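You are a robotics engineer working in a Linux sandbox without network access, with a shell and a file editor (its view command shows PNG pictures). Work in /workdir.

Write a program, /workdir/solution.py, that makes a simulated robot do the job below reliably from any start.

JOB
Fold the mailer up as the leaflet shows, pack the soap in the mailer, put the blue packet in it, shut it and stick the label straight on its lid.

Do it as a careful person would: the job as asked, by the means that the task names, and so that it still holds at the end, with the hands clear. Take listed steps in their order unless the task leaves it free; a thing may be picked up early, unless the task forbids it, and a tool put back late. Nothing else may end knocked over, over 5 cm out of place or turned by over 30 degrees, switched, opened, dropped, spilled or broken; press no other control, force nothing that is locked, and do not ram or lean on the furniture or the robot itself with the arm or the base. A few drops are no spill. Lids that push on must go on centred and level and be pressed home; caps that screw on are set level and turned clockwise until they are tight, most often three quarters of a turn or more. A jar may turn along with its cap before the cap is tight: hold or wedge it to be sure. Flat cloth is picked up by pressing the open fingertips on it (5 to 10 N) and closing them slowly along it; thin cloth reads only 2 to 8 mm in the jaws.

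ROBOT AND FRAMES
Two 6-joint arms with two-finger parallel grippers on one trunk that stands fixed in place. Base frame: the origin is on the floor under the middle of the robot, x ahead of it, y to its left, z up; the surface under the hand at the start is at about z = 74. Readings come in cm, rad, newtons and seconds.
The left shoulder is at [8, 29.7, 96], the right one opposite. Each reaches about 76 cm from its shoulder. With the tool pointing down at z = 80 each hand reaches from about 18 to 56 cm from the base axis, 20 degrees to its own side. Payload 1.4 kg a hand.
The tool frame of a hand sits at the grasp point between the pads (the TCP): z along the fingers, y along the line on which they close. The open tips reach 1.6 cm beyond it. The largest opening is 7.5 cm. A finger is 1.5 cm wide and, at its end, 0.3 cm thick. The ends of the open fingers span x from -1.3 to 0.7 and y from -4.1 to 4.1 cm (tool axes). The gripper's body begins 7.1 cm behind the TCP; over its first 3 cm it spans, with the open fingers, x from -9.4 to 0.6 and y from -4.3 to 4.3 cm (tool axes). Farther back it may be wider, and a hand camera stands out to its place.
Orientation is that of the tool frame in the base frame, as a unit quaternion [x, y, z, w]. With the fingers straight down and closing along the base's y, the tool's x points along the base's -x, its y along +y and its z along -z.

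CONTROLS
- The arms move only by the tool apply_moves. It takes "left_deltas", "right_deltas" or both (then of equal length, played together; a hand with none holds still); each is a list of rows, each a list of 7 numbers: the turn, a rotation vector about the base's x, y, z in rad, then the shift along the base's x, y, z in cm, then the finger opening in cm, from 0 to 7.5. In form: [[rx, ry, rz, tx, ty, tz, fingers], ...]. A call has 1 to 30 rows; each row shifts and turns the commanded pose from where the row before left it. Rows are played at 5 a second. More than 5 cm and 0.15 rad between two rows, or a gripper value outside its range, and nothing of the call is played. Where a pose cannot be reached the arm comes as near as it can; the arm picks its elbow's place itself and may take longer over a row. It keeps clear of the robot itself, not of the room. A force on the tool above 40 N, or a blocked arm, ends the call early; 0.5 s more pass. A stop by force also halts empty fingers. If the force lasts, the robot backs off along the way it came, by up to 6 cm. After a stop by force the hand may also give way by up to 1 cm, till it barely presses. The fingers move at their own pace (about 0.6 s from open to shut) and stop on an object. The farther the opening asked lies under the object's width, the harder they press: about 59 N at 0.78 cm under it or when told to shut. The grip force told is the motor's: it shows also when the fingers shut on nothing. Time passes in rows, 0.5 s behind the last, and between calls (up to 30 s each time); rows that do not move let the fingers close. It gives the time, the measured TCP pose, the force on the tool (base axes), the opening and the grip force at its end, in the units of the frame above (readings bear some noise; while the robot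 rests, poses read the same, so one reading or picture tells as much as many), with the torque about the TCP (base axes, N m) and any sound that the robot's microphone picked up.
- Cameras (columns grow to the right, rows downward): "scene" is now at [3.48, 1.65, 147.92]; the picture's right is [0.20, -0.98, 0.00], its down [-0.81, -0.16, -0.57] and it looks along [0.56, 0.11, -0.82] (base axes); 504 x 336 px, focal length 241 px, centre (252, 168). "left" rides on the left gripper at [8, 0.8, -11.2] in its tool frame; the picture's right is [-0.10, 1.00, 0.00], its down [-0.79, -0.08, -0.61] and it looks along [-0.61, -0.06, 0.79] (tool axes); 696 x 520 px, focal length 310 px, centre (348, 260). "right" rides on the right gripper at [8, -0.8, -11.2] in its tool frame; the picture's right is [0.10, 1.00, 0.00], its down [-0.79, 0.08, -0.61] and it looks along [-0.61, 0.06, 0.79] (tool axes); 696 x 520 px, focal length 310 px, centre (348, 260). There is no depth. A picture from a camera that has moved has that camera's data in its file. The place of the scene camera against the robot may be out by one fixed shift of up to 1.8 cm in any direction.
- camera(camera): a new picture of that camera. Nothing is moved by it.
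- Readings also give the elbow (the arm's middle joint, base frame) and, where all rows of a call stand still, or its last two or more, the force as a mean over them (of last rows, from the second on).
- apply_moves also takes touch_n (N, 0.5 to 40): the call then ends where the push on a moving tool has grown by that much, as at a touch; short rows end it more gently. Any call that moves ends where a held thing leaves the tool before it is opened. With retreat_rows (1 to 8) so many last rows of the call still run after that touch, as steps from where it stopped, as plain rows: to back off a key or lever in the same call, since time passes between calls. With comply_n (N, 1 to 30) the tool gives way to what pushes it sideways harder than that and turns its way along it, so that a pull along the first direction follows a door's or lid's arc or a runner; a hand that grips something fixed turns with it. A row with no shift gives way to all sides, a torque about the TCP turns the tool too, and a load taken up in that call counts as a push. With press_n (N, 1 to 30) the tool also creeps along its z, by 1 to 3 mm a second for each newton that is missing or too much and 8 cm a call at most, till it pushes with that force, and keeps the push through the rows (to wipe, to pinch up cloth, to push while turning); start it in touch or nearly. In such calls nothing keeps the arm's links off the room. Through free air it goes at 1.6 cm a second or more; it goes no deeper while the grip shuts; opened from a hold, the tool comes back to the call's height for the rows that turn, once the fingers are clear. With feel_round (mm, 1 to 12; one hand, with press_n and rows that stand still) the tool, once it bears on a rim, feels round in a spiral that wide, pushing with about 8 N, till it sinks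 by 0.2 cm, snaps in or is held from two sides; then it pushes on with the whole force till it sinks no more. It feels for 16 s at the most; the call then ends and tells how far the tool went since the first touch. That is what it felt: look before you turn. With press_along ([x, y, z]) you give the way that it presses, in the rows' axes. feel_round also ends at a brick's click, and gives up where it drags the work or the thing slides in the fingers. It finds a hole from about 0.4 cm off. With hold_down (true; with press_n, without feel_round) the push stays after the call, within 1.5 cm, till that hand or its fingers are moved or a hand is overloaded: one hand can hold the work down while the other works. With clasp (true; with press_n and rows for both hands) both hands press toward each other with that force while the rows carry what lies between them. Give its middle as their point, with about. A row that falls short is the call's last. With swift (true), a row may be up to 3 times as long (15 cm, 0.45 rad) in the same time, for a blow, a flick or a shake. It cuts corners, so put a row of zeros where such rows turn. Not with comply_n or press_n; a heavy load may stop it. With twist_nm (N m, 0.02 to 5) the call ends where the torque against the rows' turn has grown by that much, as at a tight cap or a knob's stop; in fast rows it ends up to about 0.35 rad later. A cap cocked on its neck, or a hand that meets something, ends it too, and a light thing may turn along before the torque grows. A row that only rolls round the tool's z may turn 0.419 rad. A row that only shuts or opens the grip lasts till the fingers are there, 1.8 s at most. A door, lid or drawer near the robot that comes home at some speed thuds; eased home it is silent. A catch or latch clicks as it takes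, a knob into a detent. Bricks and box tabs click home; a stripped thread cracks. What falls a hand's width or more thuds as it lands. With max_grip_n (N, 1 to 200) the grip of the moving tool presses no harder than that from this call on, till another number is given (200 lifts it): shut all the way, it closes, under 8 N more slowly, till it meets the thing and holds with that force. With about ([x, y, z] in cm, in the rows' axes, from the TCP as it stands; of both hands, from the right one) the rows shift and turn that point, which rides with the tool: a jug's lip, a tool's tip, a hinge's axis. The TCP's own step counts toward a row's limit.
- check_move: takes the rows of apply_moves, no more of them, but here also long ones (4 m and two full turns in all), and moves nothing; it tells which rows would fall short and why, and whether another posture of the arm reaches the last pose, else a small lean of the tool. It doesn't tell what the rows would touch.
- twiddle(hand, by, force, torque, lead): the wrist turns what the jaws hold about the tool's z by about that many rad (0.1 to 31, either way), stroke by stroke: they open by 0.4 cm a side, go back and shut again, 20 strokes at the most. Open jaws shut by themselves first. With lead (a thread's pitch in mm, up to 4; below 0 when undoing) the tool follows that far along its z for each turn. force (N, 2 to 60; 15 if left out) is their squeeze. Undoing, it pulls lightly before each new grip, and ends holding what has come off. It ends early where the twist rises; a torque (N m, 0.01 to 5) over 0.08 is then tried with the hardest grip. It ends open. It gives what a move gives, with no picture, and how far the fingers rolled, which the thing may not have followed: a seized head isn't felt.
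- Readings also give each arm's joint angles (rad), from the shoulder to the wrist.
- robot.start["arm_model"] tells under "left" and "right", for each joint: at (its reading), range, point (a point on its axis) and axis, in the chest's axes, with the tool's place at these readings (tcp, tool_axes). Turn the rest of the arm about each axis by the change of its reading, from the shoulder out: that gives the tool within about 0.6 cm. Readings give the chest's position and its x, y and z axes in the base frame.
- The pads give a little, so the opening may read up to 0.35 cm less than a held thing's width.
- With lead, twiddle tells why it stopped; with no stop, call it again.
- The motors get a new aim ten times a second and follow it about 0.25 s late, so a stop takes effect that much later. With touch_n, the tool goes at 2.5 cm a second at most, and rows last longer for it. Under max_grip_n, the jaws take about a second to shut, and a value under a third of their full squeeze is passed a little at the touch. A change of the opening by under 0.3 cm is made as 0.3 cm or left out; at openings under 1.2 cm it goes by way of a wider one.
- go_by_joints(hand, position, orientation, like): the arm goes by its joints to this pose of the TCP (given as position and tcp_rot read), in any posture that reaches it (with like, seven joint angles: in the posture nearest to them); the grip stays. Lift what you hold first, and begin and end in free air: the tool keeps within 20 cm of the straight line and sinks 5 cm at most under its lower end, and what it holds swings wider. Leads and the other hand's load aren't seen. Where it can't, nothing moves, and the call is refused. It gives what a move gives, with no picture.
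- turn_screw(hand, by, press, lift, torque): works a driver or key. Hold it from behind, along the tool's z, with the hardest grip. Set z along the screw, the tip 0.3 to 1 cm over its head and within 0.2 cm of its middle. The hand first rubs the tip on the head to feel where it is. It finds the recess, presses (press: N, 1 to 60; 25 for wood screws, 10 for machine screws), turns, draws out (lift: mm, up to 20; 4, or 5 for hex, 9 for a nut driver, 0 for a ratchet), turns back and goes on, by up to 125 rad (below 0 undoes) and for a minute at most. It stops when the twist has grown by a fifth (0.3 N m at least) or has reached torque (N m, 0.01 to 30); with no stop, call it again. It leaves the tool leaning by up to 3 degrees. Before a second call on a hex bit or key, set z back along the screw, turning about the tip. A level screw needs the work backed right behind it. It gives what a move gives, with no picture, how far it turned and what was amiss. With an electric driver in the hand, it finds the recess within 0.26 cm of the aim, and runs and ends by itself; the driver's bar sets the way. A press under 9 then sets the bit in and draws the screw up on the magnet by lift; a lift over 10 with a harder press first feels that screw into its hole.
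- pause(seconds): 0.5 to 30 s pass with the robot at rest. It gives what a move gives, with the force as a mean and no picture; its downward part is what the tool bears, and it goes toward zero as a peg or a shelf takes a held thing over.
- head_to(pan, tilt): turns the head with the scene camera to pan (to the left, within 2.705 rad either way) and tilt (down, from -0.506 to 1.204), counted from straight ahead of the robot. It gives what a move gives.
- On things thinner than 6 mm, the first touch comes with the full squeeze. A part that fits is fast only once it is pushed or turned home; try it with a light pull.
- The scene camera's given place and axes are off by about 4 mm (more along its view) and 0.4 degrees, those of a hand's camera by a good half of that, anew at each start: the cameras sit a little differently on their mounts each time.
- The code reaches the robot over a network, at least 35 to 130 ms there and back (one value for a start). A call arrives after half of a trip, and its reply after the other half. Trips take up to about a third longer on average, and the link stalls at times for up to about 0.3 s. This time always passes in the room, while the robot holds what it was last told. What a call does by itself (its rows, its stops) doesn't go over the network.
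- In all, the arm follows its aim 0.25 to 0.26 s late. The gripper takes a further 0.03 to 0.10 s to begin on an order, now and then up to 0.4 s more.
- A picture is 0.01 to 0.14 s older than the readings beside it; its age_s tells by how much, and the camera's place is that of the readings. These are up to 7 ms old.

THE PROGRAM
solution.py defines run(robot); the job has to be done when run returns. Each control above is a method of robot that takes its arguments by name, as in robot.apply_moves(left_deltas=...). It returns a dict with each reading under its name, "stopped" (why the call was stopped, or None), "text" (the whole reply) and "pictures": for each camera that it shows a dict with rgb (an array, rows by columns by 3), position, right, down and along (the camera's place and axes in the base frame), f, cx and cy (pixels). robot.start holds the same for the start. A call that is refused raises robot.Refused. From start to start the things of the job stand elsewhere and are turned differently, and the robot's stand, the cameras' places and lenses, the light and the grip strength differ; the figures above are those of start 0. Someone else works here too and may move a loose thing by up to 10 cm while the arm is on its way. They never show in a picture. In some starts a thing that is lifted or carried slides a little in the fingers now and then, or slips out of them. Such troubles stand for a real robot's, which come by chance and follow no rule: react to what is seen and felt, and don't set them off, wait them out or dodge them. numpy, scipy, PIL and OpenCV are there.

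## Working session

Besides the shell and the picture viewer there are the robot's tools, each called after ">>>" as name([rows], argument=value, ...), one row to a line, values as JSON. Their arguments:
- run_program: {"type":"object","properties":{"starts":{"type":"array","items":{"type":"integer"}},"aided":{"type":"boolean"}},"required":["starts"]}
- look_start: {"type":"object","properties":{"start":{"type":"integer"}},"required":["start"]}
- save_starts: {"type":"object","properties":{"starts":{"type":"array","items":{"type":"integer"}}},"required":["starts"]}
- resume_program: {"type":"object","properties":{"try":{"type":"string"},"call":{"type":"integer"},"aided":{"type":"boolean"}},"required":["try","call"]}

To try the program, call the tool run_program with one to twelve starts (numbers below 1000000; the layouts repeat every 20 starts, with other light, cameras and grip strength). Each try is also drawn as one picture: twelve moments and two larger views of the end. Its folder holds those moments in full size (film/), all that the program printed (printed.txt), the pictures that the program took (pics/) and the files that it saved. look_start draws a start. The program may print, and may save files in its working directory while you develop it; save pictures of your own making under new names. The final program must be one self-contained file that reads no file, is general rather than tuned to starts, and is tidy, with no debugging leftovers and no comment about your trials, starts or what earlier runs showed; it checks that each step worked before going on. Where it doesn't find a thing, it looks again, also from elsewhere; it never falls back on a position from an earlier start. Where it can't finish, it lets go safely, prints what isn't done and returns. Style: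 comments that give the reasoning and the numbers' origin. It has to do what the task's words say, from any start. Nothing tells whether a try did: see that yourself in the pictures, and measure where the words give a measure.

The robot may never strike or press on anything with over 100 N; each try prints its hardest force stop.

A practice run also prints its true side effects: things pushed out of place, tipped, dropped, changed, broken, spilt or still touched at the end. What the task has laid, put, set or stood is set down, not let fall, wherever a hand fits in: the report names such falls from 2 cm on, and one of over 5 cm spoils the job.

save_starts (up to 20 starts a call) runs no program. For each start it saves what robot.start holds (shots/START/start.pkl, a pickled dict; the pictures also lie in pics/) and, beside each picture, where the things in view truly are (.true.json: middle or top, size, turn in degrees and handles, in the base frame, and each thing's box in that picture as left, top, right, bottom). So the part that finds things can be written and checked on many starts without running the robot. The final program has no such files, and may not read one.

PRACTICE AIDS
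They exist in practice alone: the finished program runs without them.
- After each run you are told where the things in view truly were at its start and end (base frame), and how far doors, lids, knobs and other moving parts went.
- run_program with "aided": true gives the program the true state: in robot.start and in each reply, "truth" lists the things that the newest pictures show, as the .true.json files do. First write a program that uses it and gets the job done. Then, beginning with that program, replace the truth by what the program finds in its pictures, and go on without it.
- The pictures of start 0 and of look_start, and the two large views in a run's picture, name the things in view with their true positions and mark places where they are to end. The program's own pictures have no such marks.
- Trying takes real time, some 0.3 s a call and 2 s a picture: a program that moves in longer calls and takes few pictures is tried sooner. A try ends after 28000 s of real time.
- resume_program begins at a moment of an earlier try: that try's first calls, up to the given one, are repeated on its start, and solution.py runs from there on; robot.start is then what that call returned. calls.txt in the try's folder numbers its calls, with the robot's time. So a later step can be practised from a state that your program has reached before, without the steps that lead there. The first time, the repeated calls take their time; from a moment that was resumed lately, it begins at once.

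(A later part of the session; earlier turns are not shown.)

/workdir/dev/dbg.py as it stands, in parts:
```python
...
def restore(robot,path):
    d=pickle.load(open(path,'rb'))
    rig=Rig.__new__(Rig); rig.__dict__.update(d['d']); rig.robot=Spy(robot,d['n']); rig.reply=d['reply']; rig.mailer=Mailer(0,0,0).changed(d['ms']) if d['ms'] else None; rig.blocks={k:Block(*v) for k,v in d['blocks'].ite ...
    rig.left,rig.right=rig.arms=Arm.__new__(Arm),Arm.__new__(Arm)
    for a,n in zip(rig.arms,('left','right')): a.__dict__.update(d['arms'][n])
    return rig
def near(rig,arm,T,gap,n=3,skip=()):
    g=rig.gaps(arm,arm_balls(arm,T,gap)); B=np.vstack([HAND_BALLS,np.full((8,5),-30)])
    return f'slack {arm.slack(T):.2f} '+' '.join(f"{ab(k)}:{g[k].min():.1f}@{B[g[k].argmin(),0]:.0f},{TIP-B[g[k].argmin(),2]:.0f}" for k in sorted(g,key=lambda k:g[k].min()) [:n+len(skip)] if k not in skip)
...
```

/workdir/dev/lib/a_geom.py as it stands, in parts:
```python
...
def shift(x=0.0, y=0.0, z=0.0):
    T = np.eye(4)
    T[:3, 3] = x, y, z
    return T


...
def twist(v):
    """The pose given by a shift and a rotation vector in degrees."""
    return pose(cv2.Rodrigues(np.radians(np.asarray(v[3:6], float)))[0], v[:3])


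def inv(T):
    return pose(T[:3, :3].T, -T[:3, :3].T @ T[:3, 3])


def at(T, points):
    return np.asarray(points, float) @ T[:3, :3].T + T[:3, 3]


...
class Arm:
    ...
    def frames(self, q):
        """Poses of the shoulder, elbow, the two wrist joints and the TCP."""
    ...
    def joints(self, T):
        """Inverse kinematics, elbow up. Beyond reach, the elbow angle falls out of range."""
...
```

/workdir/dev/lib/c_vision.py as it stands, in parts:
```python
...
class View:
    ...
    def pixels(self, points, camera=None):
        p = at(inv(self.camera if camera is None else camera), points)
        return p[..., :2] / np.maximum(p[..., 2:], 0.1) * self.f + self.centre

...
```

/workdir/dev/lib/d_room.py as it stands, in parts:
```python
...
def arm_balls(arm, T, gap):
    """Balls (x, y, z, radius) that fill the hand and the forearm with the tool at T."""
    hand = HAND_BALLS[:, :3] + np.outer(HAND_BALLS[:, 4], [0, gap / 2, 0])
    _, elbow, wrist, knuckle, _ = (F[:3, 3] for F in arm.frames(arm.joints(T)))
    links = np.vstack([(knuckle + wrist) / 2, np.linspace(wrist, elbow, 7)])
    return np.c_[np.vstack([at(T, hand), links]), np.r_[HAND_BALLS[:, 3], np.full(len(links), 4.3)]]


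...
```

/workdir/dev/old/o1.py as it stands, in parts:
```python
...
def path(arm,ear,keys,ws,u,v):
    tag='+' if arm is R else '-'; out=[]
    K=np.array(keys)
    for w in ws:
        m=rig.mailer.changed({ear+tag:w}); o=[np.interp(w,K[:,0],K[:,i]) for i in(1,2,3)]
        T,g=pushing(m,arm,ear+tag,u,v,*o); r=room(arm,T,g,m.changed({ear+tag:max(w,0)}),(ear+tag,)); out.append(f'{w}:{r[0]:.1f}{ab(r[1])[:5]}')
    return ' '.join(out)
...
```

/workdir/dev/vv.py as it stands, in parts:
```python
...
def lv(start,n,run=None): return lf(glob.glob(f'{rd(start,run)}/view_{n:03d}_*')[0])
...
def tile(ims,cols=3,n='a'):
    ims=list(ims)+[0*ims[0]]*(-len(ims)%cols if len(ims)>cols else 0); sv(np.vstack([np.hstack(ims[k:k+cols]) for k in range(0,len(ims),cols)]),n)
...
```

```bash
cd /workdir; cat dev/lib/d_room.py dev/lib/d_things.py; cat dev/ed.py; cat dev/dry
```

```text
# --------------------------------------------------------------------------- keeping clear

HEEL, TOE = -0.85, 0.7      # a fingertip's corners along the tool's x; the toe is on the camera's side


def _hand_balls():
    """Balls (x, y, z, radius, finger) that fill the shut hand, in the tool's frame."""
    balls = []
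    for h in (0.2, 0.7, 1.3, 2.0, 2.8, 3.7, 4.7, 5.9, 7.2):        # height over the fingertips
        r = (0.27 + 0.28 * h) / 2
        back = np.interp(h, [0, 1, 3, 5, 8.7], [HEEL, -1.2, -3.0, -5.5, -9.4])
        for x in np.linspace(back + r, TOE - r, int((TOE - back) / (r + 0.35)) + 1):
            balls += [(x, side * r, TIP - h, r, side) for side in (1, -1)]
    balls += [(x, y, -8.6, 1.7, 0) for x in np.linspace(-8, -0.8, 4) for y in np.linspace(-2.9, 2.9, 4)]
    balls += [(-4.4, 0, z, 3.5, 0) for z in (-11.5, -14, -16.6)]                      # motor
    balls += [(x, 0, -13, 1.1, 0) for x in (0, 2, 4, 6)] + [(8.6, 0, -12.2, 2.3, 0)]    # camera
    return np.array(balls)


HAND_BALLS = _hand_balls()
# How much of the usual 2 cm margin each ball is let off, as the fingers taper toward the work.
TOUCHING = np.r_[np.clip(2.2 - 0.25 * (TIP - HAND_BALLS[:, 2]), 0, 2), np.zeros(8)]


def arm_balls(arm, T, gap):
    """Balls (x, y, z, radius) that fill the hand and the forearm with the tool at T."""
    hand = HAND_BALLS[:, :3] + np.outer(HAND_BALLS[:, 4], [0, gap / 2, 0])
    _, elbow, wrist, knuckle, _ = (F[:3, 3] for F in arm.frames(arm.joints(T)))
    links = np.vstack([(knuckle + wrist) / 2, np.linspace(wrist, elbow, 7)])
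    return np.c_[np.vstack([at(T, hand), links]), np.r_[HAND_BALLS[:, 3], np.full(len(links), 4.3)]]


def _panel_sides():
    """For each panel, the lines (normal, offset) round its convex hull."""
    sides = {}
    for name, (_, _, outline) in PANELS.items():
        hull = cv2.convexHull(outline.astype(np.float32))[:, 0]
        normals = unit((np.roll(hull, -1, 0) - hull)[:, ::-1] * [1, -1])
        sides[name] = normals, (normals * hull).sum(1)
    return sides


PANEL_SIDES = _panel_sides()


def panel_gaps(mailer, balls):
    """name -> each ball's distance from that panel."""
    gaps = {}
    for name, T in mailer.placements().items():
        p = at(inv(T), balls[..., :3])
        normals, offsets = PANEL_SIDES[name]
        beside = np.maximum((p[..., :2] @ normals.T - offsets).max(-1), 0)
        gaps[name] = np.hypot(beside, np.maximum(np.abs(p[..., 2] - CARD / 2) - CARD / 2, 0)) - balls[..., 3]
    return gaps


class Block:
    """A box given by the pose of the middle of its underside, and its size."""

    def __init__(self, frame, size):
        self.frame, self.size = frame, np.array(size, float)

    def corners(self):
        foot = rectangle(self.size)
        return at(self.frame, np.vstack([foot, foot + self.size[2] * UP]))

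    def gaps(self, balls):
        p = at(inv(self.frame), balls[..., :3]) - [0, 0, self.size[2] / 2]
        beyond = np.abs(p) - self.size / 2
        return np.linalg.norm(np.maximum(beyond, 0), axis=-1) + np.minimum(beyond.max(-1), 0) - balls[..., 3]


TRUNK = Block(shift(6, 0, 83.3), (20, 80, 6))       # the plate that carries the arms


def ball_gaps(balls, others):
    return (cdist(balls[:, :3], others[:, :3]) - others[:, 3]).min(1) - balls[:, 3]


# --------------------------------------------------------------------------- the other things
# Sizes as measured in top views.

SIZES = {"soap": (8.5, 5.2, 1.9), "packet": (6.0, 4.2, 1.7), "feeder": (12.0, 11.8, 7.5)}
LABEL = (5.0, 7.5)
FEEDER_FROM_LABEL = shift(y=4.56)       # the label's barcode end juts out 2.4 cm over the feeder


def rim_pattern(size, step, within, without):
    """+1 on a strip inside a rectangle's edge, -1 on a strip outside it."""
    grid = stencil(np.hypot(*size[:2]) / 2 + 1.5 * without, step)
    inner, edge, outer = (grid.draw(rectangle(size, grow - step / 2)) for grow in (-within, 0, without))
    return 2 * edge - inner - outer


def find_rectangle(top_view, size, grid, yaws):
    """Match a rectangle to the votes that top_view(grid) gives: roughly first, then finely."""
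    _, (x, y, yaw) = match(top_view(grid), grid, rim_pattern(size, grid.step, 0.7, 1.2), yaws)
    grid = Grid((x, y), (7.5, 7.5), 0.07)
    score, place = match(top_view(grid), grid, rim_pattern(size, grid.step, 0.45, 0.6), yaw + np.arange(-7, 7.1, 0.5))
    return score, on_table(*place)


def find_goods(view, name, grid=TABLE_MAP, base=0.0, skip=()):
    """The pose of the soap or the packet, lying at the given height over the table, or None.

    skip holds blocks whose tops must not be taken for it.
    """
    top = TABLE + base + SIZES[name][2]
    # Print and glare on the packet are pale, so pale counts as packet where blue is next to it.
    span = 2 * int(1.5 * view.f / (view.camera[2, 3] - top)) + 1
    bluish = cv2.blur(view.blue.astype(np.float32), (span, span)) > 0.04
    mask = (view.blue | view.pale & bluish if name == "packet" else view.pale & ~bluish).astype(np.uint8)
    for block in skip:
        mask[view.within(block.corners())] = 0
    mask = cv2.morphologyEx(mask, cv2.MORPH_CLOSE, np.ones((span, span)))      # fills the soap's green panel

    def votes(grid):
        seen = view.top_view(mask, grid, top)
        if name == "packet":        # its sides are blue too; only its footprint is covered at both heights
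            seen = np.minimum(seen, view.top_view(mask, grid, TABLE + base))
        return 2 * seen - 1

    score, place = find_rectangle(votes, SIZES[name], grid, range(0, 180, 6))
    view.score = score
    return shift(z=base) @ place if score > 0.42 else None


def find_feeder(view):
    """The feeder's rough pose: a dark square with the white label on its edge."""
    votes = view.top_view(1.0 * (view.pale & (view.light > 0.2)) - view.dark, TABLE_MAP, TABLE + SIZES["feeder"][2])
    grid = stencil(13, TABLE_MAP.step)
    label, top = grid.draw(rectangle(LABEL, -0.3)), grid.draw(at(FEEDER_FROM_LABEL, rectangle(SIZES["feeder"], -0.3)))
    score, place = match(votes, TABLE_MAP, label - top * (1 - label), range(-180, 180, 6))
    view.score = score
    return on_table(*place) @ FEEDER_FROM_LABEL if score > 0.55 else None


def find_label(view, near, height):
    """The pose, at table height, of the label that lies at the given height near a known pose."""
    def votes(grid):
        # It is the brightest thing about: split halfway between it and what lies round it.
        light = view.top_view(np.exp(view.light) * ~(view.table | view.card), grid, TABLE + height)
        return np.clip(4 * light / max(np.percentile(light, 98), 1.0) - 2.6, -1, 1)

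    score, place = find_rectangle(votes, LABEL, Grid(near[:2, 3], (10, 10), 0.2), yaw_of(near) + np.arange(-30, 31, 5))
    view.score = score
    return place if score > 0.5 else None


def table_outline(view):
    """The outline of the table top, as far as it is in view."""
    top = cv2.morphologyEx(view.top_view(view.table, TABLE_MAP, TABLE), cv2.MORPH_OPEN, np.ones((7, 7)))
    return cv2.convexHull(TABLE_MAP.xy[top > 0.5].astype(np.float32))[:, 0]


def find_clutter(view, mailer, known):
    """Blocks round whatever else is on the table."""
    hidden = view.cover(mailer)
    for block in known:
        hidden[view.within(block.corners())] = 1
    other = view.top_view(~view.table & (cv2.dilate(hidden, np.ones((7, 7))) == 0), TABLE_MAP, TABLE)
    other = cv2.morphologyEx(other * TABLE_MAP.draw(table_outline(view)), cv2.MORPH_OPEN, np.ones((7, 7)))
    count, parts = cv2.connectedComponents((other > 0.5).astype(np.uint8))
    pale = view.top_view(view.pale, TABLE_MAP, TABLE)
    blocks = []
    for part in range(1, count):
        hull = cv2.convexHull(TABLE_MAP.xy[parts == part].astype(np.float32))
        corners = cv2.approxPolyDP(hull, 0.6, True)[:, 0]
        # A tall thing's image leans away from the camera; its foot is the side toward the robot.
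        foot = min(np.roll(corners, -1, 0) - corners, key=lambda side: side[1])
        turned = rz(np.degrees(np.arctan2(foot[1], foot[0])))
        p = hull[:, 0] @ turned[:2, :2]
        # The white leaflet stands 27 cm high; the rest is folded washing and the like.
        height = 27 if pale[parts == part].mean() > 0.5 and np.ptp(p[:, 0]) > 20 else 6
        blocks.append(Block(turned @ shift(*(p.min(0) + p.max(0)) / 2, TABLE), (*np.ptp(p, axis=0), height)))
    return blocks


L='/workdir/dev/lib/'
import glob
def _f(f): return glob.glob(L+f+'*.py')[0] if '/' not in f else f
def sub(f,a,b,n=1):
    f=_f(f); s=open(f).read(); assert a in s,(f,a); open(f,'w').write(s.replace(a,b) if n==0 else s.replace(a,b,n))
def between(f,a,b,new):
    """replace from marker a up to (not including) marker b (None: end)"""
    f=_f(f); s=open(f).read(); i=s.index(a); j=len(s) if b is None else s.index(b,i+1); open(f,'w').write(s[:i]+new+s[j:])
#!/bin/bash
cd /workdir; dev/mk.sh; OMP_NUM_THREADS=1 OPENBLAS_NUM_THREADS=1 python3 dev/dry.py "$@" 2>&1 | grep -v '^ *[~^]*$' | uniq | cut -c1-220
```

```bash
cd /workdir; dev/lg 34 8-14 190 057 | cut -c1-190 | head -150
```

```text
STEP 8 packing the soap call 279 t=511 real=707
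   SEE pack:3 280s x=39.2(-0.4) y=1.9(-0.0) yaw=-90(+0.2) lid=0 mis=0.022 0s |
   FIND goods soap 281s 0.27 None |
   FIND goods soap 282s 0.6 [35.1 36.5 90. ] |
   FIND goods soap 284l 0.78 [34.9 37.  90. ] |
   FIND goods soap 286l 0.79 [34.8 37.1 90. ] |
527 pick_up:24 follow L g5.28 |
528 pick_up:28 go L g5.28 | soap=35,37.5,78.3,90,0
533 pack:8 travel L g5.28 | soap=39.7,-0.6,82.5,90,1
   SEE pack:9 293s,294l x=38.8(-0.8) y=2.0(+0.1) yaw=-89(+0.5) lid=-3(-6) mis=0.013 0s |
534 pack:10 travel L g5.28 |
   TEXT the left forearm leant on something, up to 5 N
538 set_down:6 feel L e0.8,-0.9,0.6 g5.28 | lid=-1 soap=40.4,-1.6,75.3,91,2
   TEXT the left forearm leant on something, up to 5 N
539 set_down:7 follow L e0.6,-0.6,0.4 |
540 set_down:9 go L | soap=39.8,-1.4,75.2,95,0
   FIND goods soap 299l 0.52 [ 37.1  -2.5 171.5] |
DONE x=39.8 y=2.0 yaw=-89.9 back=88 be+=90 be-=90 front=91 fe+=90 fe-=90 inner+=100 inner-=100 rim+=81 rim-=81 side+=90 side-=90
STEP 9 packing the blue packet call 299 t=540 real=741
   SEE pack:3 301s x=39.3(-0.4) y=2.0(-0.0) yaw=-90(-0.0) lid=-2 mis=0.022 0s |
   FIND goods packet 302s 0.02 None |
   FIND goods packet 303s 0.68 [47.4 39.8 45. ] |
   FIND goods packet 305l 0.86 [46.9 40.1 45. ] |
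   FIND goods packet 307l 0.87 [47.  40.2 45.5] |
559 pick_up:24 follow L g6.0 |
560 pick_up:28 go L g6.0 | packet=46.7,40.2,78.2,45,0
566 pack:8 travel L g6.0 | packet=39.9,6.7,82.5,0,0
   SEE pack:9 314s,315l x=39.2(-0.5) y=1.8(-0.2) yaw=-90(-0.2) lid=-3(-4) mis=0.020 0s |
567 pack:10 travel L g6.0 |
   TEXT the left forearm leant on something, up to 11 N
571 set_down:6 feel L g6.0 | x=40.7 yaw=-93 soap=40.6,-1.3,75.4,91,1 packet=41.7,5.3,75.9,1,5
   TEXT the left forearm leant on something, up to 12 N
572 set_down:6 feel L e1.7,-1.1,1.0 g5.97 | tilt=2 packet=42.1,5.1,75.8,1,5
   TEXT the left forearm leant on something, up to 11 N
574 set_down:7 follow L e1.5,-1.0,0.8 | lid=-3 packet=42.1,5,75.2,1,1
   TEXT the left forearm leant on something, up to 9 N
575 set_down:9 go L | tilt=0 lid=1 packet=41.3,5.2,75.1,7,0
   FIND goods packet 321l 0.58 [40.   3.  96.5] |
DONE x=40.7 y=2.0 yaw=-93.4 back=88 be+=90 be-=90 front=91 fe+=90 fe-=90 inner+=100 inner-=100 rim+=81 rim-=81 side+=90 side-=90
STEP 10 folding the right wing and the tuck flap call 321 t=575 real=784
   SEE fold_flaps:4 322s,323l x=39.9(-0.5) y=1.7(-0.2) yaw=-92(+0.1) lid=-3(-4) mis=0.022 0s |
   SEE fold_flaps:4 325s,326l x=39.8(-0.6) y=1.9(-0.1) yaw=-92(-0.4) lid=-2(-3) mis=0.024 0s |
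585 fold_flaps:8 pinch L g0.23 | x=40.0 soap=40.1,-1.4,75.2,92,0
586 fold_flaps:9 move L e-0.3,0.0,0.4 F-2,2,5 g0.23 |
592 fold_flap:5 approach R e0.0,0.0,0.4 |
   SEE fold_flap:6 332s,333l,334r x=39.4(-0.6) y=1.9(-0.2) yaw=-92(+0.3) lid=-2(-2) mis=0.035 0s |
595 fold_flap:12 push R | wing+=5 packet=40.9,5.2,75.1,6,0
596 fold_flap:12 push R e0.9,-0.1,0.4 F4,-2,-0 | wing+=14
597 fold_flap:12 push R e1.0,-0.1,0.5 F4,-2,3 | wing+=18
598 fold_flap:12 push R e1.1,-0.1,0.6 F5,-0,-0 | wing+=39 soap=39.7,-1.3,75.2,90,0
599 fold_flap:12 push R e1.1,-0.1,0.8 F4,-1,1 | wing+=63
600 fold_flap:12 push R e0.2,-0.5,0.0 | wing+=80
601 fold_flap:12 push R e0.2,-0.5,0.1 | wing+=83
602 fold_flap:12 push R e0.1,-0.5,-0.1 | wing+=105
603 fold_flap:12 push R | wing+=128
604 fold_flap:12 push R | wing+=146
610 fold_flap:13 wait | soap=40.1,-1.5,75.3,92,0
614 fold_flap:14 move R | wing+=86
   SEE fold_flap:16 348s,349l,350r x=39.4(-0.6) y=1.7(-0.2) yaw=-93(+0.4) lid=-1(-2) wing+=84(-2) mis=0.022 1s |
   SEE fold_flap:6 352s,353l,354r x=39.4(-0.6) y=1.8(-0.2) yaw=-93(+0.1) lid=-3(-4) mis=0.000 0s |
621 fold_flap:12 push R e0.4,-0.0,0.3 | tuck=4
622 fold_flap:12 push R e0.9,-0.1,0.8 F4,1,-1 | tuck=9
623 fold_flap:12 push R e1.1,-0.2,1.1 F4,-0,2 |
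623 fold_flap:12 push R e1.2,-0.2,1.1 F5,-0,2 | tuck=12
624 fold_flap:12 push R e1.6,-0.2,1.7 | tuck=20
625 fold_flap:12 push R e1.7,-0.2,1.9 F4,-2,5 | tuck=24
626 fold_flap:12 push R e1.7,-0.2,1.9 F3,-3,4 | tuck=27
627 fold_flap:12 push R e1.9,-0.1,2.4 F0,-4,7 | tuck=33
627 fold_flap:12 push R e1.6,0.2,2.0 F1,-1,7 | tuck=44
628 fold_flap:12 push R e1.3,0.4,1.7 F1,-0,5 | tuck=47
629 fold_flap:12 push R e1.6,0.6,2.3 F1,-0,7 |
630 fold_flap:12 push R e1.9,0.9,2.5 F2,0,6 |
630 fold_flap:12 push R e2.1,1.0,2.6 F4,2,4 |
631 fold_flap:12 push R e2.4,1.2,3.2 F2,-1,8 | tuck=54
632 fold_flap:12 push R e2.7,1.3,3.3 F5,0,7 |
633 fold_flap:12 push R e2.7,1.3,3.3 F6,1,6 | back=90 soap=39.8,-1.5,75.2,89,0 packet=40.9,5.1,75.1,3,0
633 fold_flap:12 push R e3.1,1.4,3.9 F1,-1,10 |
634 fold_flap:12 push R e3.1,1.5,3.9 F2,-0,10 |
635 fold_flap:12 push R e3.1,1.6,3.9 F5,1,9 |
636 fold_flap:12 push R e3.4,1.6,4.1 F3,1,10 |
636 fold_flap:12 push R e3.4,1.6,4.1 F2,-0,10 |
637 fold_flap:12 push R e3.4,1.7,4.1 F2,-0,10 |
647 fold_flap:14 move R | x=39.6 tuck=30
   SEE fold_flap:16 380s,381l,382r x=39.1(-0.5) y=1.7(-0.1) yaw=-94(+0.1) lid=-1(-2) tuck=30(+0) mis=0.001 1s |
!! TROUBLE 10 the tuck did not stay folded ['fold_flaps', 'fold_flap'] x=39.6 y=2.0 yaw=-93.4 back=90 be+=90 be-=90 front=91 fe+=90 fe-=90 inner+=100 inner-=100 rim+=81 rim-=81 side+=90 side
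652 let_go:11 follow L e0.2,0.2,-0.5 |
STEP 10 folding the right wing and the tuck flap call 387 t=668 real=964
   SEE fold_flaps:4 388s x=39.1(-0.5) y=1.7(-0.1) yaw=-94(-0.4) lid=-1 mis=0.013 0s |
   SEE fold_flaps:4 390s,391l x=38.9(-0.7) y=1.6(-0.1) yaw=-95(-0.7) lid=-1(-2) mis=0.012 0s |
680 fold_flaps:8 pinch L g0.23 |
681 fold_flaps:9 move L F-2,1,5 g0.23 |
   SEE fold_flap:6 397s,398l,399r x=39.0(-0.6) y=1.6(-0.2) yaw=-95(-0.3) lid=-1(-2) mis=0.000 0s |
692 fold_flap:12 push R e0.4,0.0,0.6 | tuck=39
692 fold_flap:12 push R e0.5,0.1,0.6 | tuck=42 soap=39.4,-1.6,75.2,89,0
693 fold_flap:12 push R e0.9,0.2,1.2 | tuck=47
694 fold_flap:12 push R e1.2,0.3,1.4 | yaw=-95
695 fold_flap:12 push R e1.2,0.4,1.4 |
696 fold_flap:12 push R e1.5,0.5,1.9 F1,-1,7 | tuck=59
696 fold_flap:12 push R e1.7,0.6,2.1 F3,-0,5 | tuck=62
697 fold_flap:12 push R e1.8,0.7,2.1 F4,1,4 |
698 fold_flap:12 push R e1.6,0.9,2.2 F2,-0,7 | tuck=85
699 fold_flap:12 push R e1.5,0.9,2.1 F1,-0,6 | tuck=89
699 fold_flap:12 push R e1.4,0.9,1.9 F1,1,5 | tuck=91
700 fold_flap:12 push R e1.3,0.9,1.7 F0,1,5 | tuck=116
701 fold_flap:12 push R e1.1,0.9,1.6 F-1,-0,5 |
702 fold_flap:12 push R e1.0,0.8,1.5 F-1,-0,4 |
702 fold_flap:12 push R e0.6,0.7,1.1 | tuck=140
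711 fold_flap:14 move R | tuck=82
   SEE fold_flap:16 420s,421l,422r x=38.9(-0.6) y=1.7(-0.2) yaw=-95(-0.0) lid=-1(-3) tuck=84(+2) mis=0.002 1s |
715 fold_flaps:13 move L | packet=40.5,5,75.1,4,0
DONE x=39.6 y=2.0 yaw=-95.4 back=90 be+=90 be-=90 front=91 fe+=90 fe-=90 inner+=100 inner-=100 rim+=81 rim-=81 side+=90 side-=90 tuck=82 wing+=86
STEP 11 folding the left wing call 423 t=715 real=1062
   SEE take_front:3 424s,425l,426r x=38.9(-0.6) y=1.7(-0.1) yaw=-95(-0.3) mis=0.002 0s |
   SEE take_front:3 428s,429l,430r x=38.9(-0.6) y=2.0(+0.2) yaw=-95(-0.2) mis=0.008 0s |
726 take_front:10 pinch R g0.27 | x=39.1
726 take_front:11 carry R g0.27 | x=39.7 y=3.5 yaw=-91 inner+=98 soap=39.9,-0.1,75.2,94,0 packet=40.6,6.6,75.1,7,0
727 take_front:12 move R e-0.1,-0.2,0.4 F-2,-4,9 g0.27 |
   SEE fold_flap:6 437s,438l,439r x=38.9(-0.8) y=3.8(+0.3) yaw=-91(+0.2) lid=-2(-3) mis=0.021 1s |
733 fold_flap:12 push L | wing-=3
733 fold_flap:12 push L e0.5,0.3,-0.1 F4,0,-0 | wing-=9
734 fold_flap:12 push L e0.7,0.6,-0.2 | wing-=29
736 fold_flap:12 push L e0.6,0.6,-0.0 | wing-=61 lid=8
737 fold_flap:12 push L e0.2,0.7,-0.3 | wing-=82
738 fold_flap:12 push L e-0.1,0.6,-0.5 | wing-=106 lid=2
739 fold_flap:12 push L e-0.2,0.4,-0.4 | wing-=126
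740 fold_flap:12 push L e-0.2,0.3,-0.5 | wing-=145 lid=-0
750 fold_flap:14 move L | wing-=85
   SEE fold_flap:16 451s,452l,453r x=38.9(-0.6) y=3.9(+0.3) yaw=-91(-0.7) lid=-2 wing-=84(-1) mis=0.027 1s |
758 fold_last_wing:4 carry R g0.27 | x=40.4 y=5.6 soap=40.7,2,75.2,95,0 packet=41.2,8.8,75.1,8,0
DONE x=40.4 y=5.6 yaw=-90.9 back=90 be+=90 be-=90 front=91 fe+=90 fe-=90 inner+=98 inner-=100 rim+=81 rim-=81 side+=90 side-=90 tuck=82 wing+=86 wing-=85
STEP 12 shutting the lid call 457 t=761 real=1174
   SEE shut_lid:4 458s,459r x=39.7(-0.8) y=5.9(+0.3) yaw=-89(+1.0) lid=-2(-2) tuck=87(+6) mis=0.031 0s |
   SEE shut_lid:4 461s x=39.9(-0.5) y=5.5(-0.1) yaw=-90(+0.2) lid=-1(-1) tuck=86(+5) mis=0.033 0s |
768 shut_lid:7 move R e-0.3,0.1,0.6 | tuck=101 lid=6
770 shut_lid:10 move R e-0.6,0.4,0.7 F0,1,4 | tuck=129 lid=4
776 shut_lid:12 move R e0.4,0.6,1.6 F-1,-1,4 | x=40.9 lid=66 wing+=88 wing-=88 soap=41.2,2.2,75.2,95,0 packet=41.7,8.9,75.1,9,0
782 shut_lid:14 move R e0.7,0.7,0.7 | y=6.0 tuck=97 lid=81
783 shut_lid:18 move R e0.6,0.7,0.7 | tuck=93 lid=86
784 shut_lid:18 move R e0.6,0.7,0.6 | tuck=90 lid=90
786 shut_lid:18 move R e0.6,0.7,0.8 F1,1,8 |
787 shut_lid:18 move R e0.5,0.7,1.1 F-0,-0,11 |
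788 shut_lid:18 move R e0.5,0.6,1.4 F-1,-2,16 |
789 shut_lid:18 move R e0.5,0.5,1.6 F-2,-1,21 |
795 shut_lid:19 wait | tuck=88
   SEE shut_lid:22 475s,476r x=40.5(-0.6) y=5.8(-0.2) yaw=-90(+0.4) lid=82(-9) tuck=90(+2) wing+=90(+1) wing-=90(+1) mis=0.000 1s |
!! TROUBLE 12 the lid did not stay shut ['shut_lid'] x=40.9 y=6.0 yaw=-90.9 back=90 be+=90 be-=90 front=91 fe+=90 fe-=90 inner+=98 inner-=100 lid=90 rim+=81 rim-=81 side+=90 side-=90 tuck=88
STEP 12 shutting the lid call 477 t=803 real=1234
   SEE shut_lid:4 478s x=40.7(-0.4) y=5.8(-0.2) yaw=-90(-0.2) lid=86 tuck=83 mis=0.063 1s |
   SEE shut_lid:4 481s,482r x=40.7(-0.5) y=6.3(+0.3) yaw=-90(-0.4) lid=86(-5) tuck=86(-2) mis=0.061 1s |
821 shut_lid:10 move R | x=42.8 soap=42.8,2.5,75.2,93,0
```

```bash
cd /workdir; cat dev/vv.py; ls runs/057_start34 | grep -v view_ | tr '\n' ' '; ls runs/057_start34 | grep view_ | tail -22 | tr '\n' ' '; grep -n "^31[5-9]\|^29[5-8]" runs/057_start34/calls.txt | cut -c1-200; dev/lg 34 13f 170 057 | head -40
```

```text
import sys;sys.path.insert(0,'/workdir')
from solution import *
import glob
from PIL import Image
def rd(start,run=None): return sorted(glob.glob(f'/workdir/runs/{run:03d}_start{start}' if run else f'/workdir/runs/*_start{start}'))[-1]
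def lv(start,n,run=None): return lf(glob.glob(f'{rd(start,run)}/view_{n:03d}_*')[0])
def lf(f):
    d=pickle.load(open(f,'rb'))
    if 'png' in d: d['rgb']=cv2.imdecode(d['png'],1)
    v=View(d,d['camera']); v.truth=truth(dict(truth=d['truth'] or [])); v.things={t['name']:t for t in d['truth'] or []}; v.file=f; v.where=d.get('where')
    v.m=Mailer(0,0,0).changed(d['ms']) if d.get('ms') else None
    if d.get('table') is not None: v.keep_to(d['table'])
    return v
def sv(im,n='a'): Image.fromarray(np.clip(im,0,255).astype(np.uint8)).save(f'/workdir/v/{n}.png')
def drawn(v,m=None,size=440,half=24,masks=False):
    im=v.rgb.copy(); m=m or v.m
    if masks: im=0.5*im+127*np.dstack([v.card|v.pale,v.table|v.pale,v.blue|v.pale])
    if 'scene' in v.file and m is not None and half:
        c=v.pixels(m.frame[:3,3]+[3,0,4]); r=half*v.f/np.linalg.norm(v.camera[:3,3]-m.frame[:3,3]); k=size/2/r; o=np.array([size/2,size*3/8])-k*c
    else: k=size/im.shape[1]; o=np.zeros(2)
    im=cv2.warpAffine(im,np.array([[k,0,o[0]],[0,k,o[1]]]),(size,size*3//4),flags=cv2.INTER_CUBIC).clip(0,255).astype(np.uint8)
    v.to=lambda p:(16*(k*v.pixels(p)+o)).clip(-3e4,3e4).astype(np.int32)
    return im
def lines(v,im,m,col=(0,255,255)):
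    for name,T in m.placements().items(): cv2.polylines(im,[v.to(at(T,facing(PANELS[name][2],T,v.camera)))],True,col,1,cv2.LINE_AA,4)
    return im
def tile(ims,cols=3,n='a'):
    ims=list(ims)+[0*ims[0]]*(-len(ims)%cols if len(ims)>cols else 0); sv(np.vstack([np.hstack(ims[k:k+cols]) for k in range(0,len(ims),cols)]),n)
if __name__=='__main__':
    # vv.py START[:RUN] n n ... [m] [l] [sSIZE] [cCOLS]
    s,*r=map(int,sys.argv[1].split(':')); ims=[]; A=sys.argv[2:]; opt=lambda c,d:next((int(a[1:]) for a in A if a[0]==c),d)
    for n in [int(a) for a in A if a.isdigit()]:
        v=lv(s,n,*r); im=drawn(v,size=opt('s',440),half=opt('h',24),masks='m' in A)
        if 'l' in A: lines(v,im,v.m)
        if 'scene' not in v.file: im=np.ascontiguousarray(im[::-1,::-1])
        cv2.putText(im,str(n),(2,14),0,.5,(255,255,0),1); ims.append(im)
    tile(ims,opt('c',3))
calls.txt film film.png keep_0.pkl keep_1.pkl keep_10.pkl keep_10b.pkl keep_11.pkl keep_12.pkl keep_12b.pkl keep_13.pkl keep_13b.pkl keep_2.pkl keep_3.pkl keep_4.pkl keep_5.pkl keep_6.pkl keep_7.pkl keep_8.pkl keep_9.pkl log.txt pics printed.txt solution.py view_459_right.pkl view_461_scene.pkl view_475_scene.pkl view_476_right.pkl view_478_scene.pkl view_481_scene.pkl view_482_right.pkl view_494_scene.pkl view_495_right.pkl view_497_scene.pkl view_498_scene.pkl view_500_right.pkl view_502_right.pkl view_507_scene.pkl view_508_right.pkl view_510_scene.pkl view_511_right.pkl view_513_scene.pkl view_514_left.pkl view_518_scene.pkl view_520_scene.pkl view_522_scene.pkl 295:295 534.0 s apply_moves
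296:296 537.8 s apply_moves
297:297 538.7 s apply_moves
298:298 540.0 s apply_moves
315:315 566.0 s camera
316:316 567.0 s apply_moves
317:317 571.0 s apply_moves
318:318 572.5 s apply_moves
319:319 573.5 s apply_moves
STEP 13 laying the label on the lid call 495 t=840 real=1276
   FIND feeder  497s 0.83 [  49.3  -32.7 -126. ] |
   SEE peel_label:6 498s x=42.3(-0.5) y=5.9(-0.2) yaw=-91(-0.7) mis=0.081 1s |
   FIND label  500r 0.88 [  45.4  -30.6 -125.5] |
   FIND label  502r 0.86 [  45.4  -30.7 -126. ] |
855 peel_label:27 move R | label=46.3,-30.5,82.3,-126,0
857 peel_label:28 move R e0.3,-0.2,0.4 |
861 peel_label:29 move R | label=45.3,-29.7,87.9,-126,63
865 lay_label:6 travel R | label=43.4,4.2,84.3,-90,43
   SEE lay_label:7 507s,508r x=42.5(-0.3) y=6.0(-0.1) yaw=-90(-0.1) mis=0.080 1s |
   SEE lay_label:7 510s,511r x=42.5(-0.3) y=6.0(-0.1) yaw=-91(-0.2) mis=0.073 1s |
   FIND label  513s 0.29 None |
   FIND label  514l 0.38 None |
!! TROUBLE 13 the label is not in the hand ['lay_label', 'label_slip'] x=42.8 y=6.0 yaw=-90.9 back=90 be+=90 be-=90 front=91 fe+=90 fe-=90 inner+=98 inner-=100 lid=90 rim
   !! right arm -0.1 let_go:11 follow
878 let_go:11 follow R e3.3,-1.0,-3.7 | label=41.6,5,86.7,-90,42
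890 let_go:15 rest R | label=23.4,-52.5,92.4,130,90
```

```bash
cd /workdir; python3 dev/vv.py 34:57 475 476 511 513 514 315 s400
```

```text
(no output)
```

View /workdir/v/a.png

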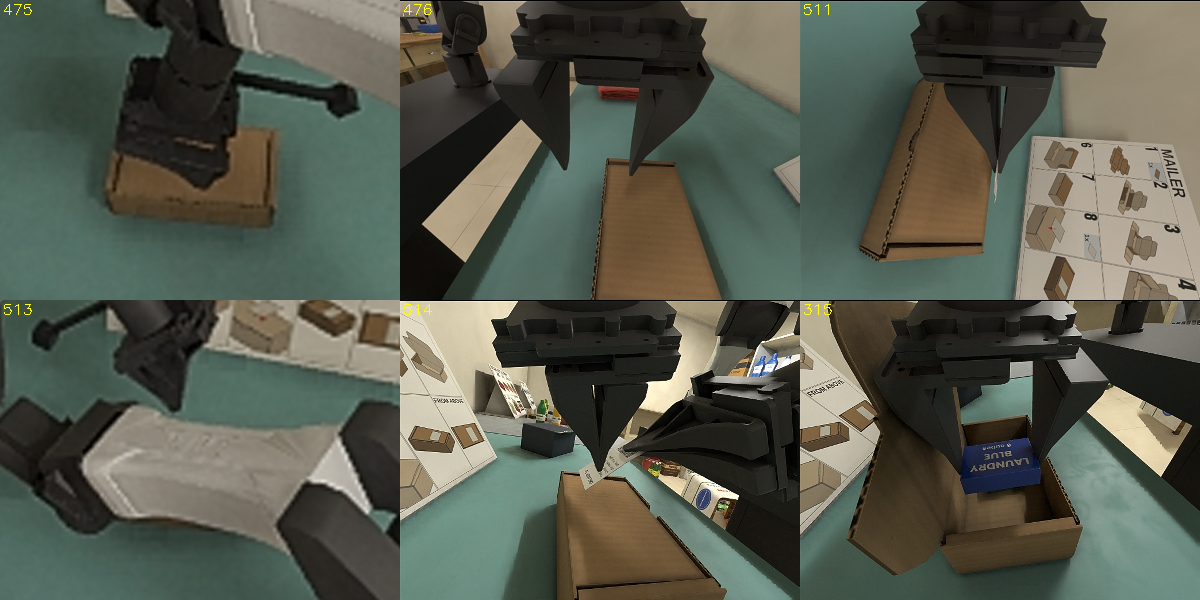

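```bash
cd /workdir; cat > dev/t4.py <<'E'
import sys;sys.path.insert(0,'/workdir/dev')
from vv import *
class R: start=None; Refused=Exception
rig=restore(R,'/workdir/runs/057_start34/keep_9.pkl'); L=rig.left
for n in (294,315):
    v=lv(34,n,57); T=v.camera@inv(L.mount@twist(L.error[9:])); G=shift(z=-7.5)@T; F=v.m.frame
    print((inv(F)@G)[:3]); print(near(rig,L,G,6,5)); print([at(inv(F),f[:3,3]) for f in L.frames(L.joints(G))],L.joints(G))
E
python3 dev/t4.py; ls runs/057_start34/film; grep -n "def pack" -A32 dev/x_054.py | cut -c1-200 | head -60; python3 dev/vv.py 34:57 293 314 s600 h34
```

```text
[[-0.97  0.    0.26  2.07]
 [ 0.02  1.    0.08 -0.08]
 [-0.26  0.08 -0.96  2.61]]
slack 1.02 lid:0.1@-0,7 floor:0.4@1,0 front:0.5@-1,5 back:0.5@-0,5 wing+:0.6@-7,7
[array([-26.89, -31.61,  22.  ]), array([-13.88, -18.04,  40.54]), array([ 0.83, -2.71, 26.95]), array([ 2.04, -1.45, 19.76]), array([ 2.07, -0.08,  2.61])] [ 0.76  0.79  1.59  0.52  1.44 -0.8 ]
[[-0.96 -0.    0.26 -5.19]
 [ 0.02  1.    0.08 -0.05]
 [-0.26  0.08 -0.96  2.7 ]]
slack 1.09 lid:-0.1@-0,7 back:0.3@-0,5 floor:0.5@1,0 front:0.7@-1,5 table:0.8@1,0
[array([-26.82, -31.68,  22.  ]), array([-17.6 , -18.73,  43.07]), array([-6.3 , -2.85, 27.05]), array([-5.35, -1.51, 19.84]), array([-5.19, -0.05,  2.7 ])] [ 0.62  0.65  1.85  0.42  1.4  -0.94]
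00_0s.png
01_112s.png
02_212s.png
03_371s.png
04_512s.png
05_592s.png
06_668s.png
07_730s.png
08_815s.png
09_867s.png
10_890s.png
11_893s.png
```

View /workdir/v/a.png

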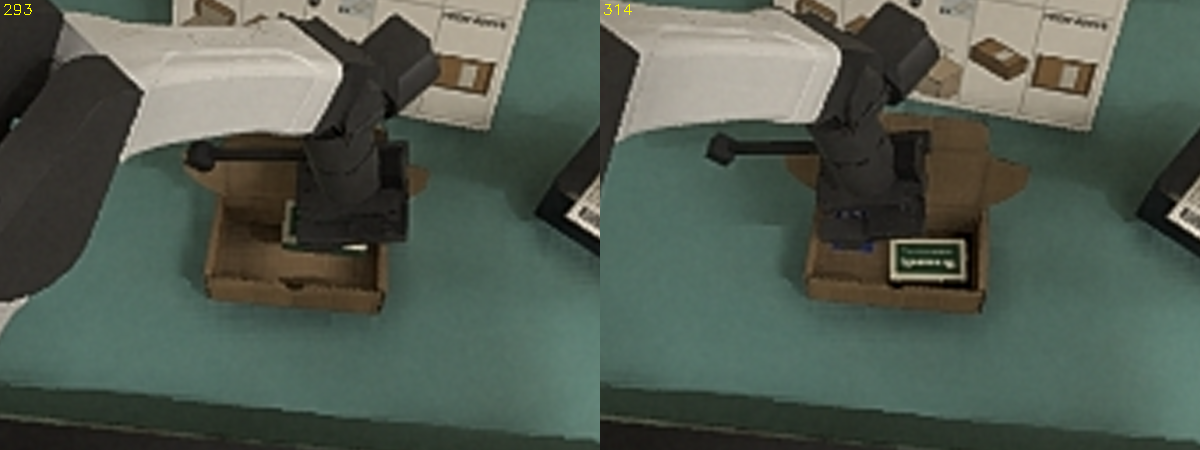

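```bash
cd /workdir; cat > dev/t4.py <<'E'
import sys;sys.path.insert(0,'/workdir/dev')
from vv import *
class R: start=None; Refused=Exception
rig=restore(R,'/workdir/runs/057_start34/keep_9.pkl'); ims=[]
for ns,n,L in ((293,294,rig.left),(352,354,rig.right),(154,155,rig.right),(189,190,rig.left)):
    v=lv(34,n,57); T=v.camera@inv(L.mount@twist(L.error[9:])); s=lv(34,ns,57)
    K=L.frames(L.joints(T))[3]; c=s.pixels(K[:3,3]); k=4.5; o=np.array([250,200])-k*c
    im=cv2.warpAffine(s.rgb,np.array([[k,0,o[0]],[0,k,o[1]]]),(500,400),flags=cv2.INTER_CUBIC); im=(255*(im.clip(0,255)/255)**.6).astype(np.uint8)
    B=np.vstack([arm_balls(L,T,5)[-32:],np.c_[at(K,[(-4,0,0),(-7,0,0)]),[3,3]]])
    for i,b in enumerate(B): cv2.circle(im,tuple(int(x) for x in k*s.pixels(b[:3])+o),int(k*s.f*b[3]/at(inv(s.camera),b[:3])[2]),(255,255,0) if i>=len(B)-2 else (0,255,255),1)
    ims.append(im)
tile(ims,2)
E
python3 dev/t4.py
```

```text
(no output)
```

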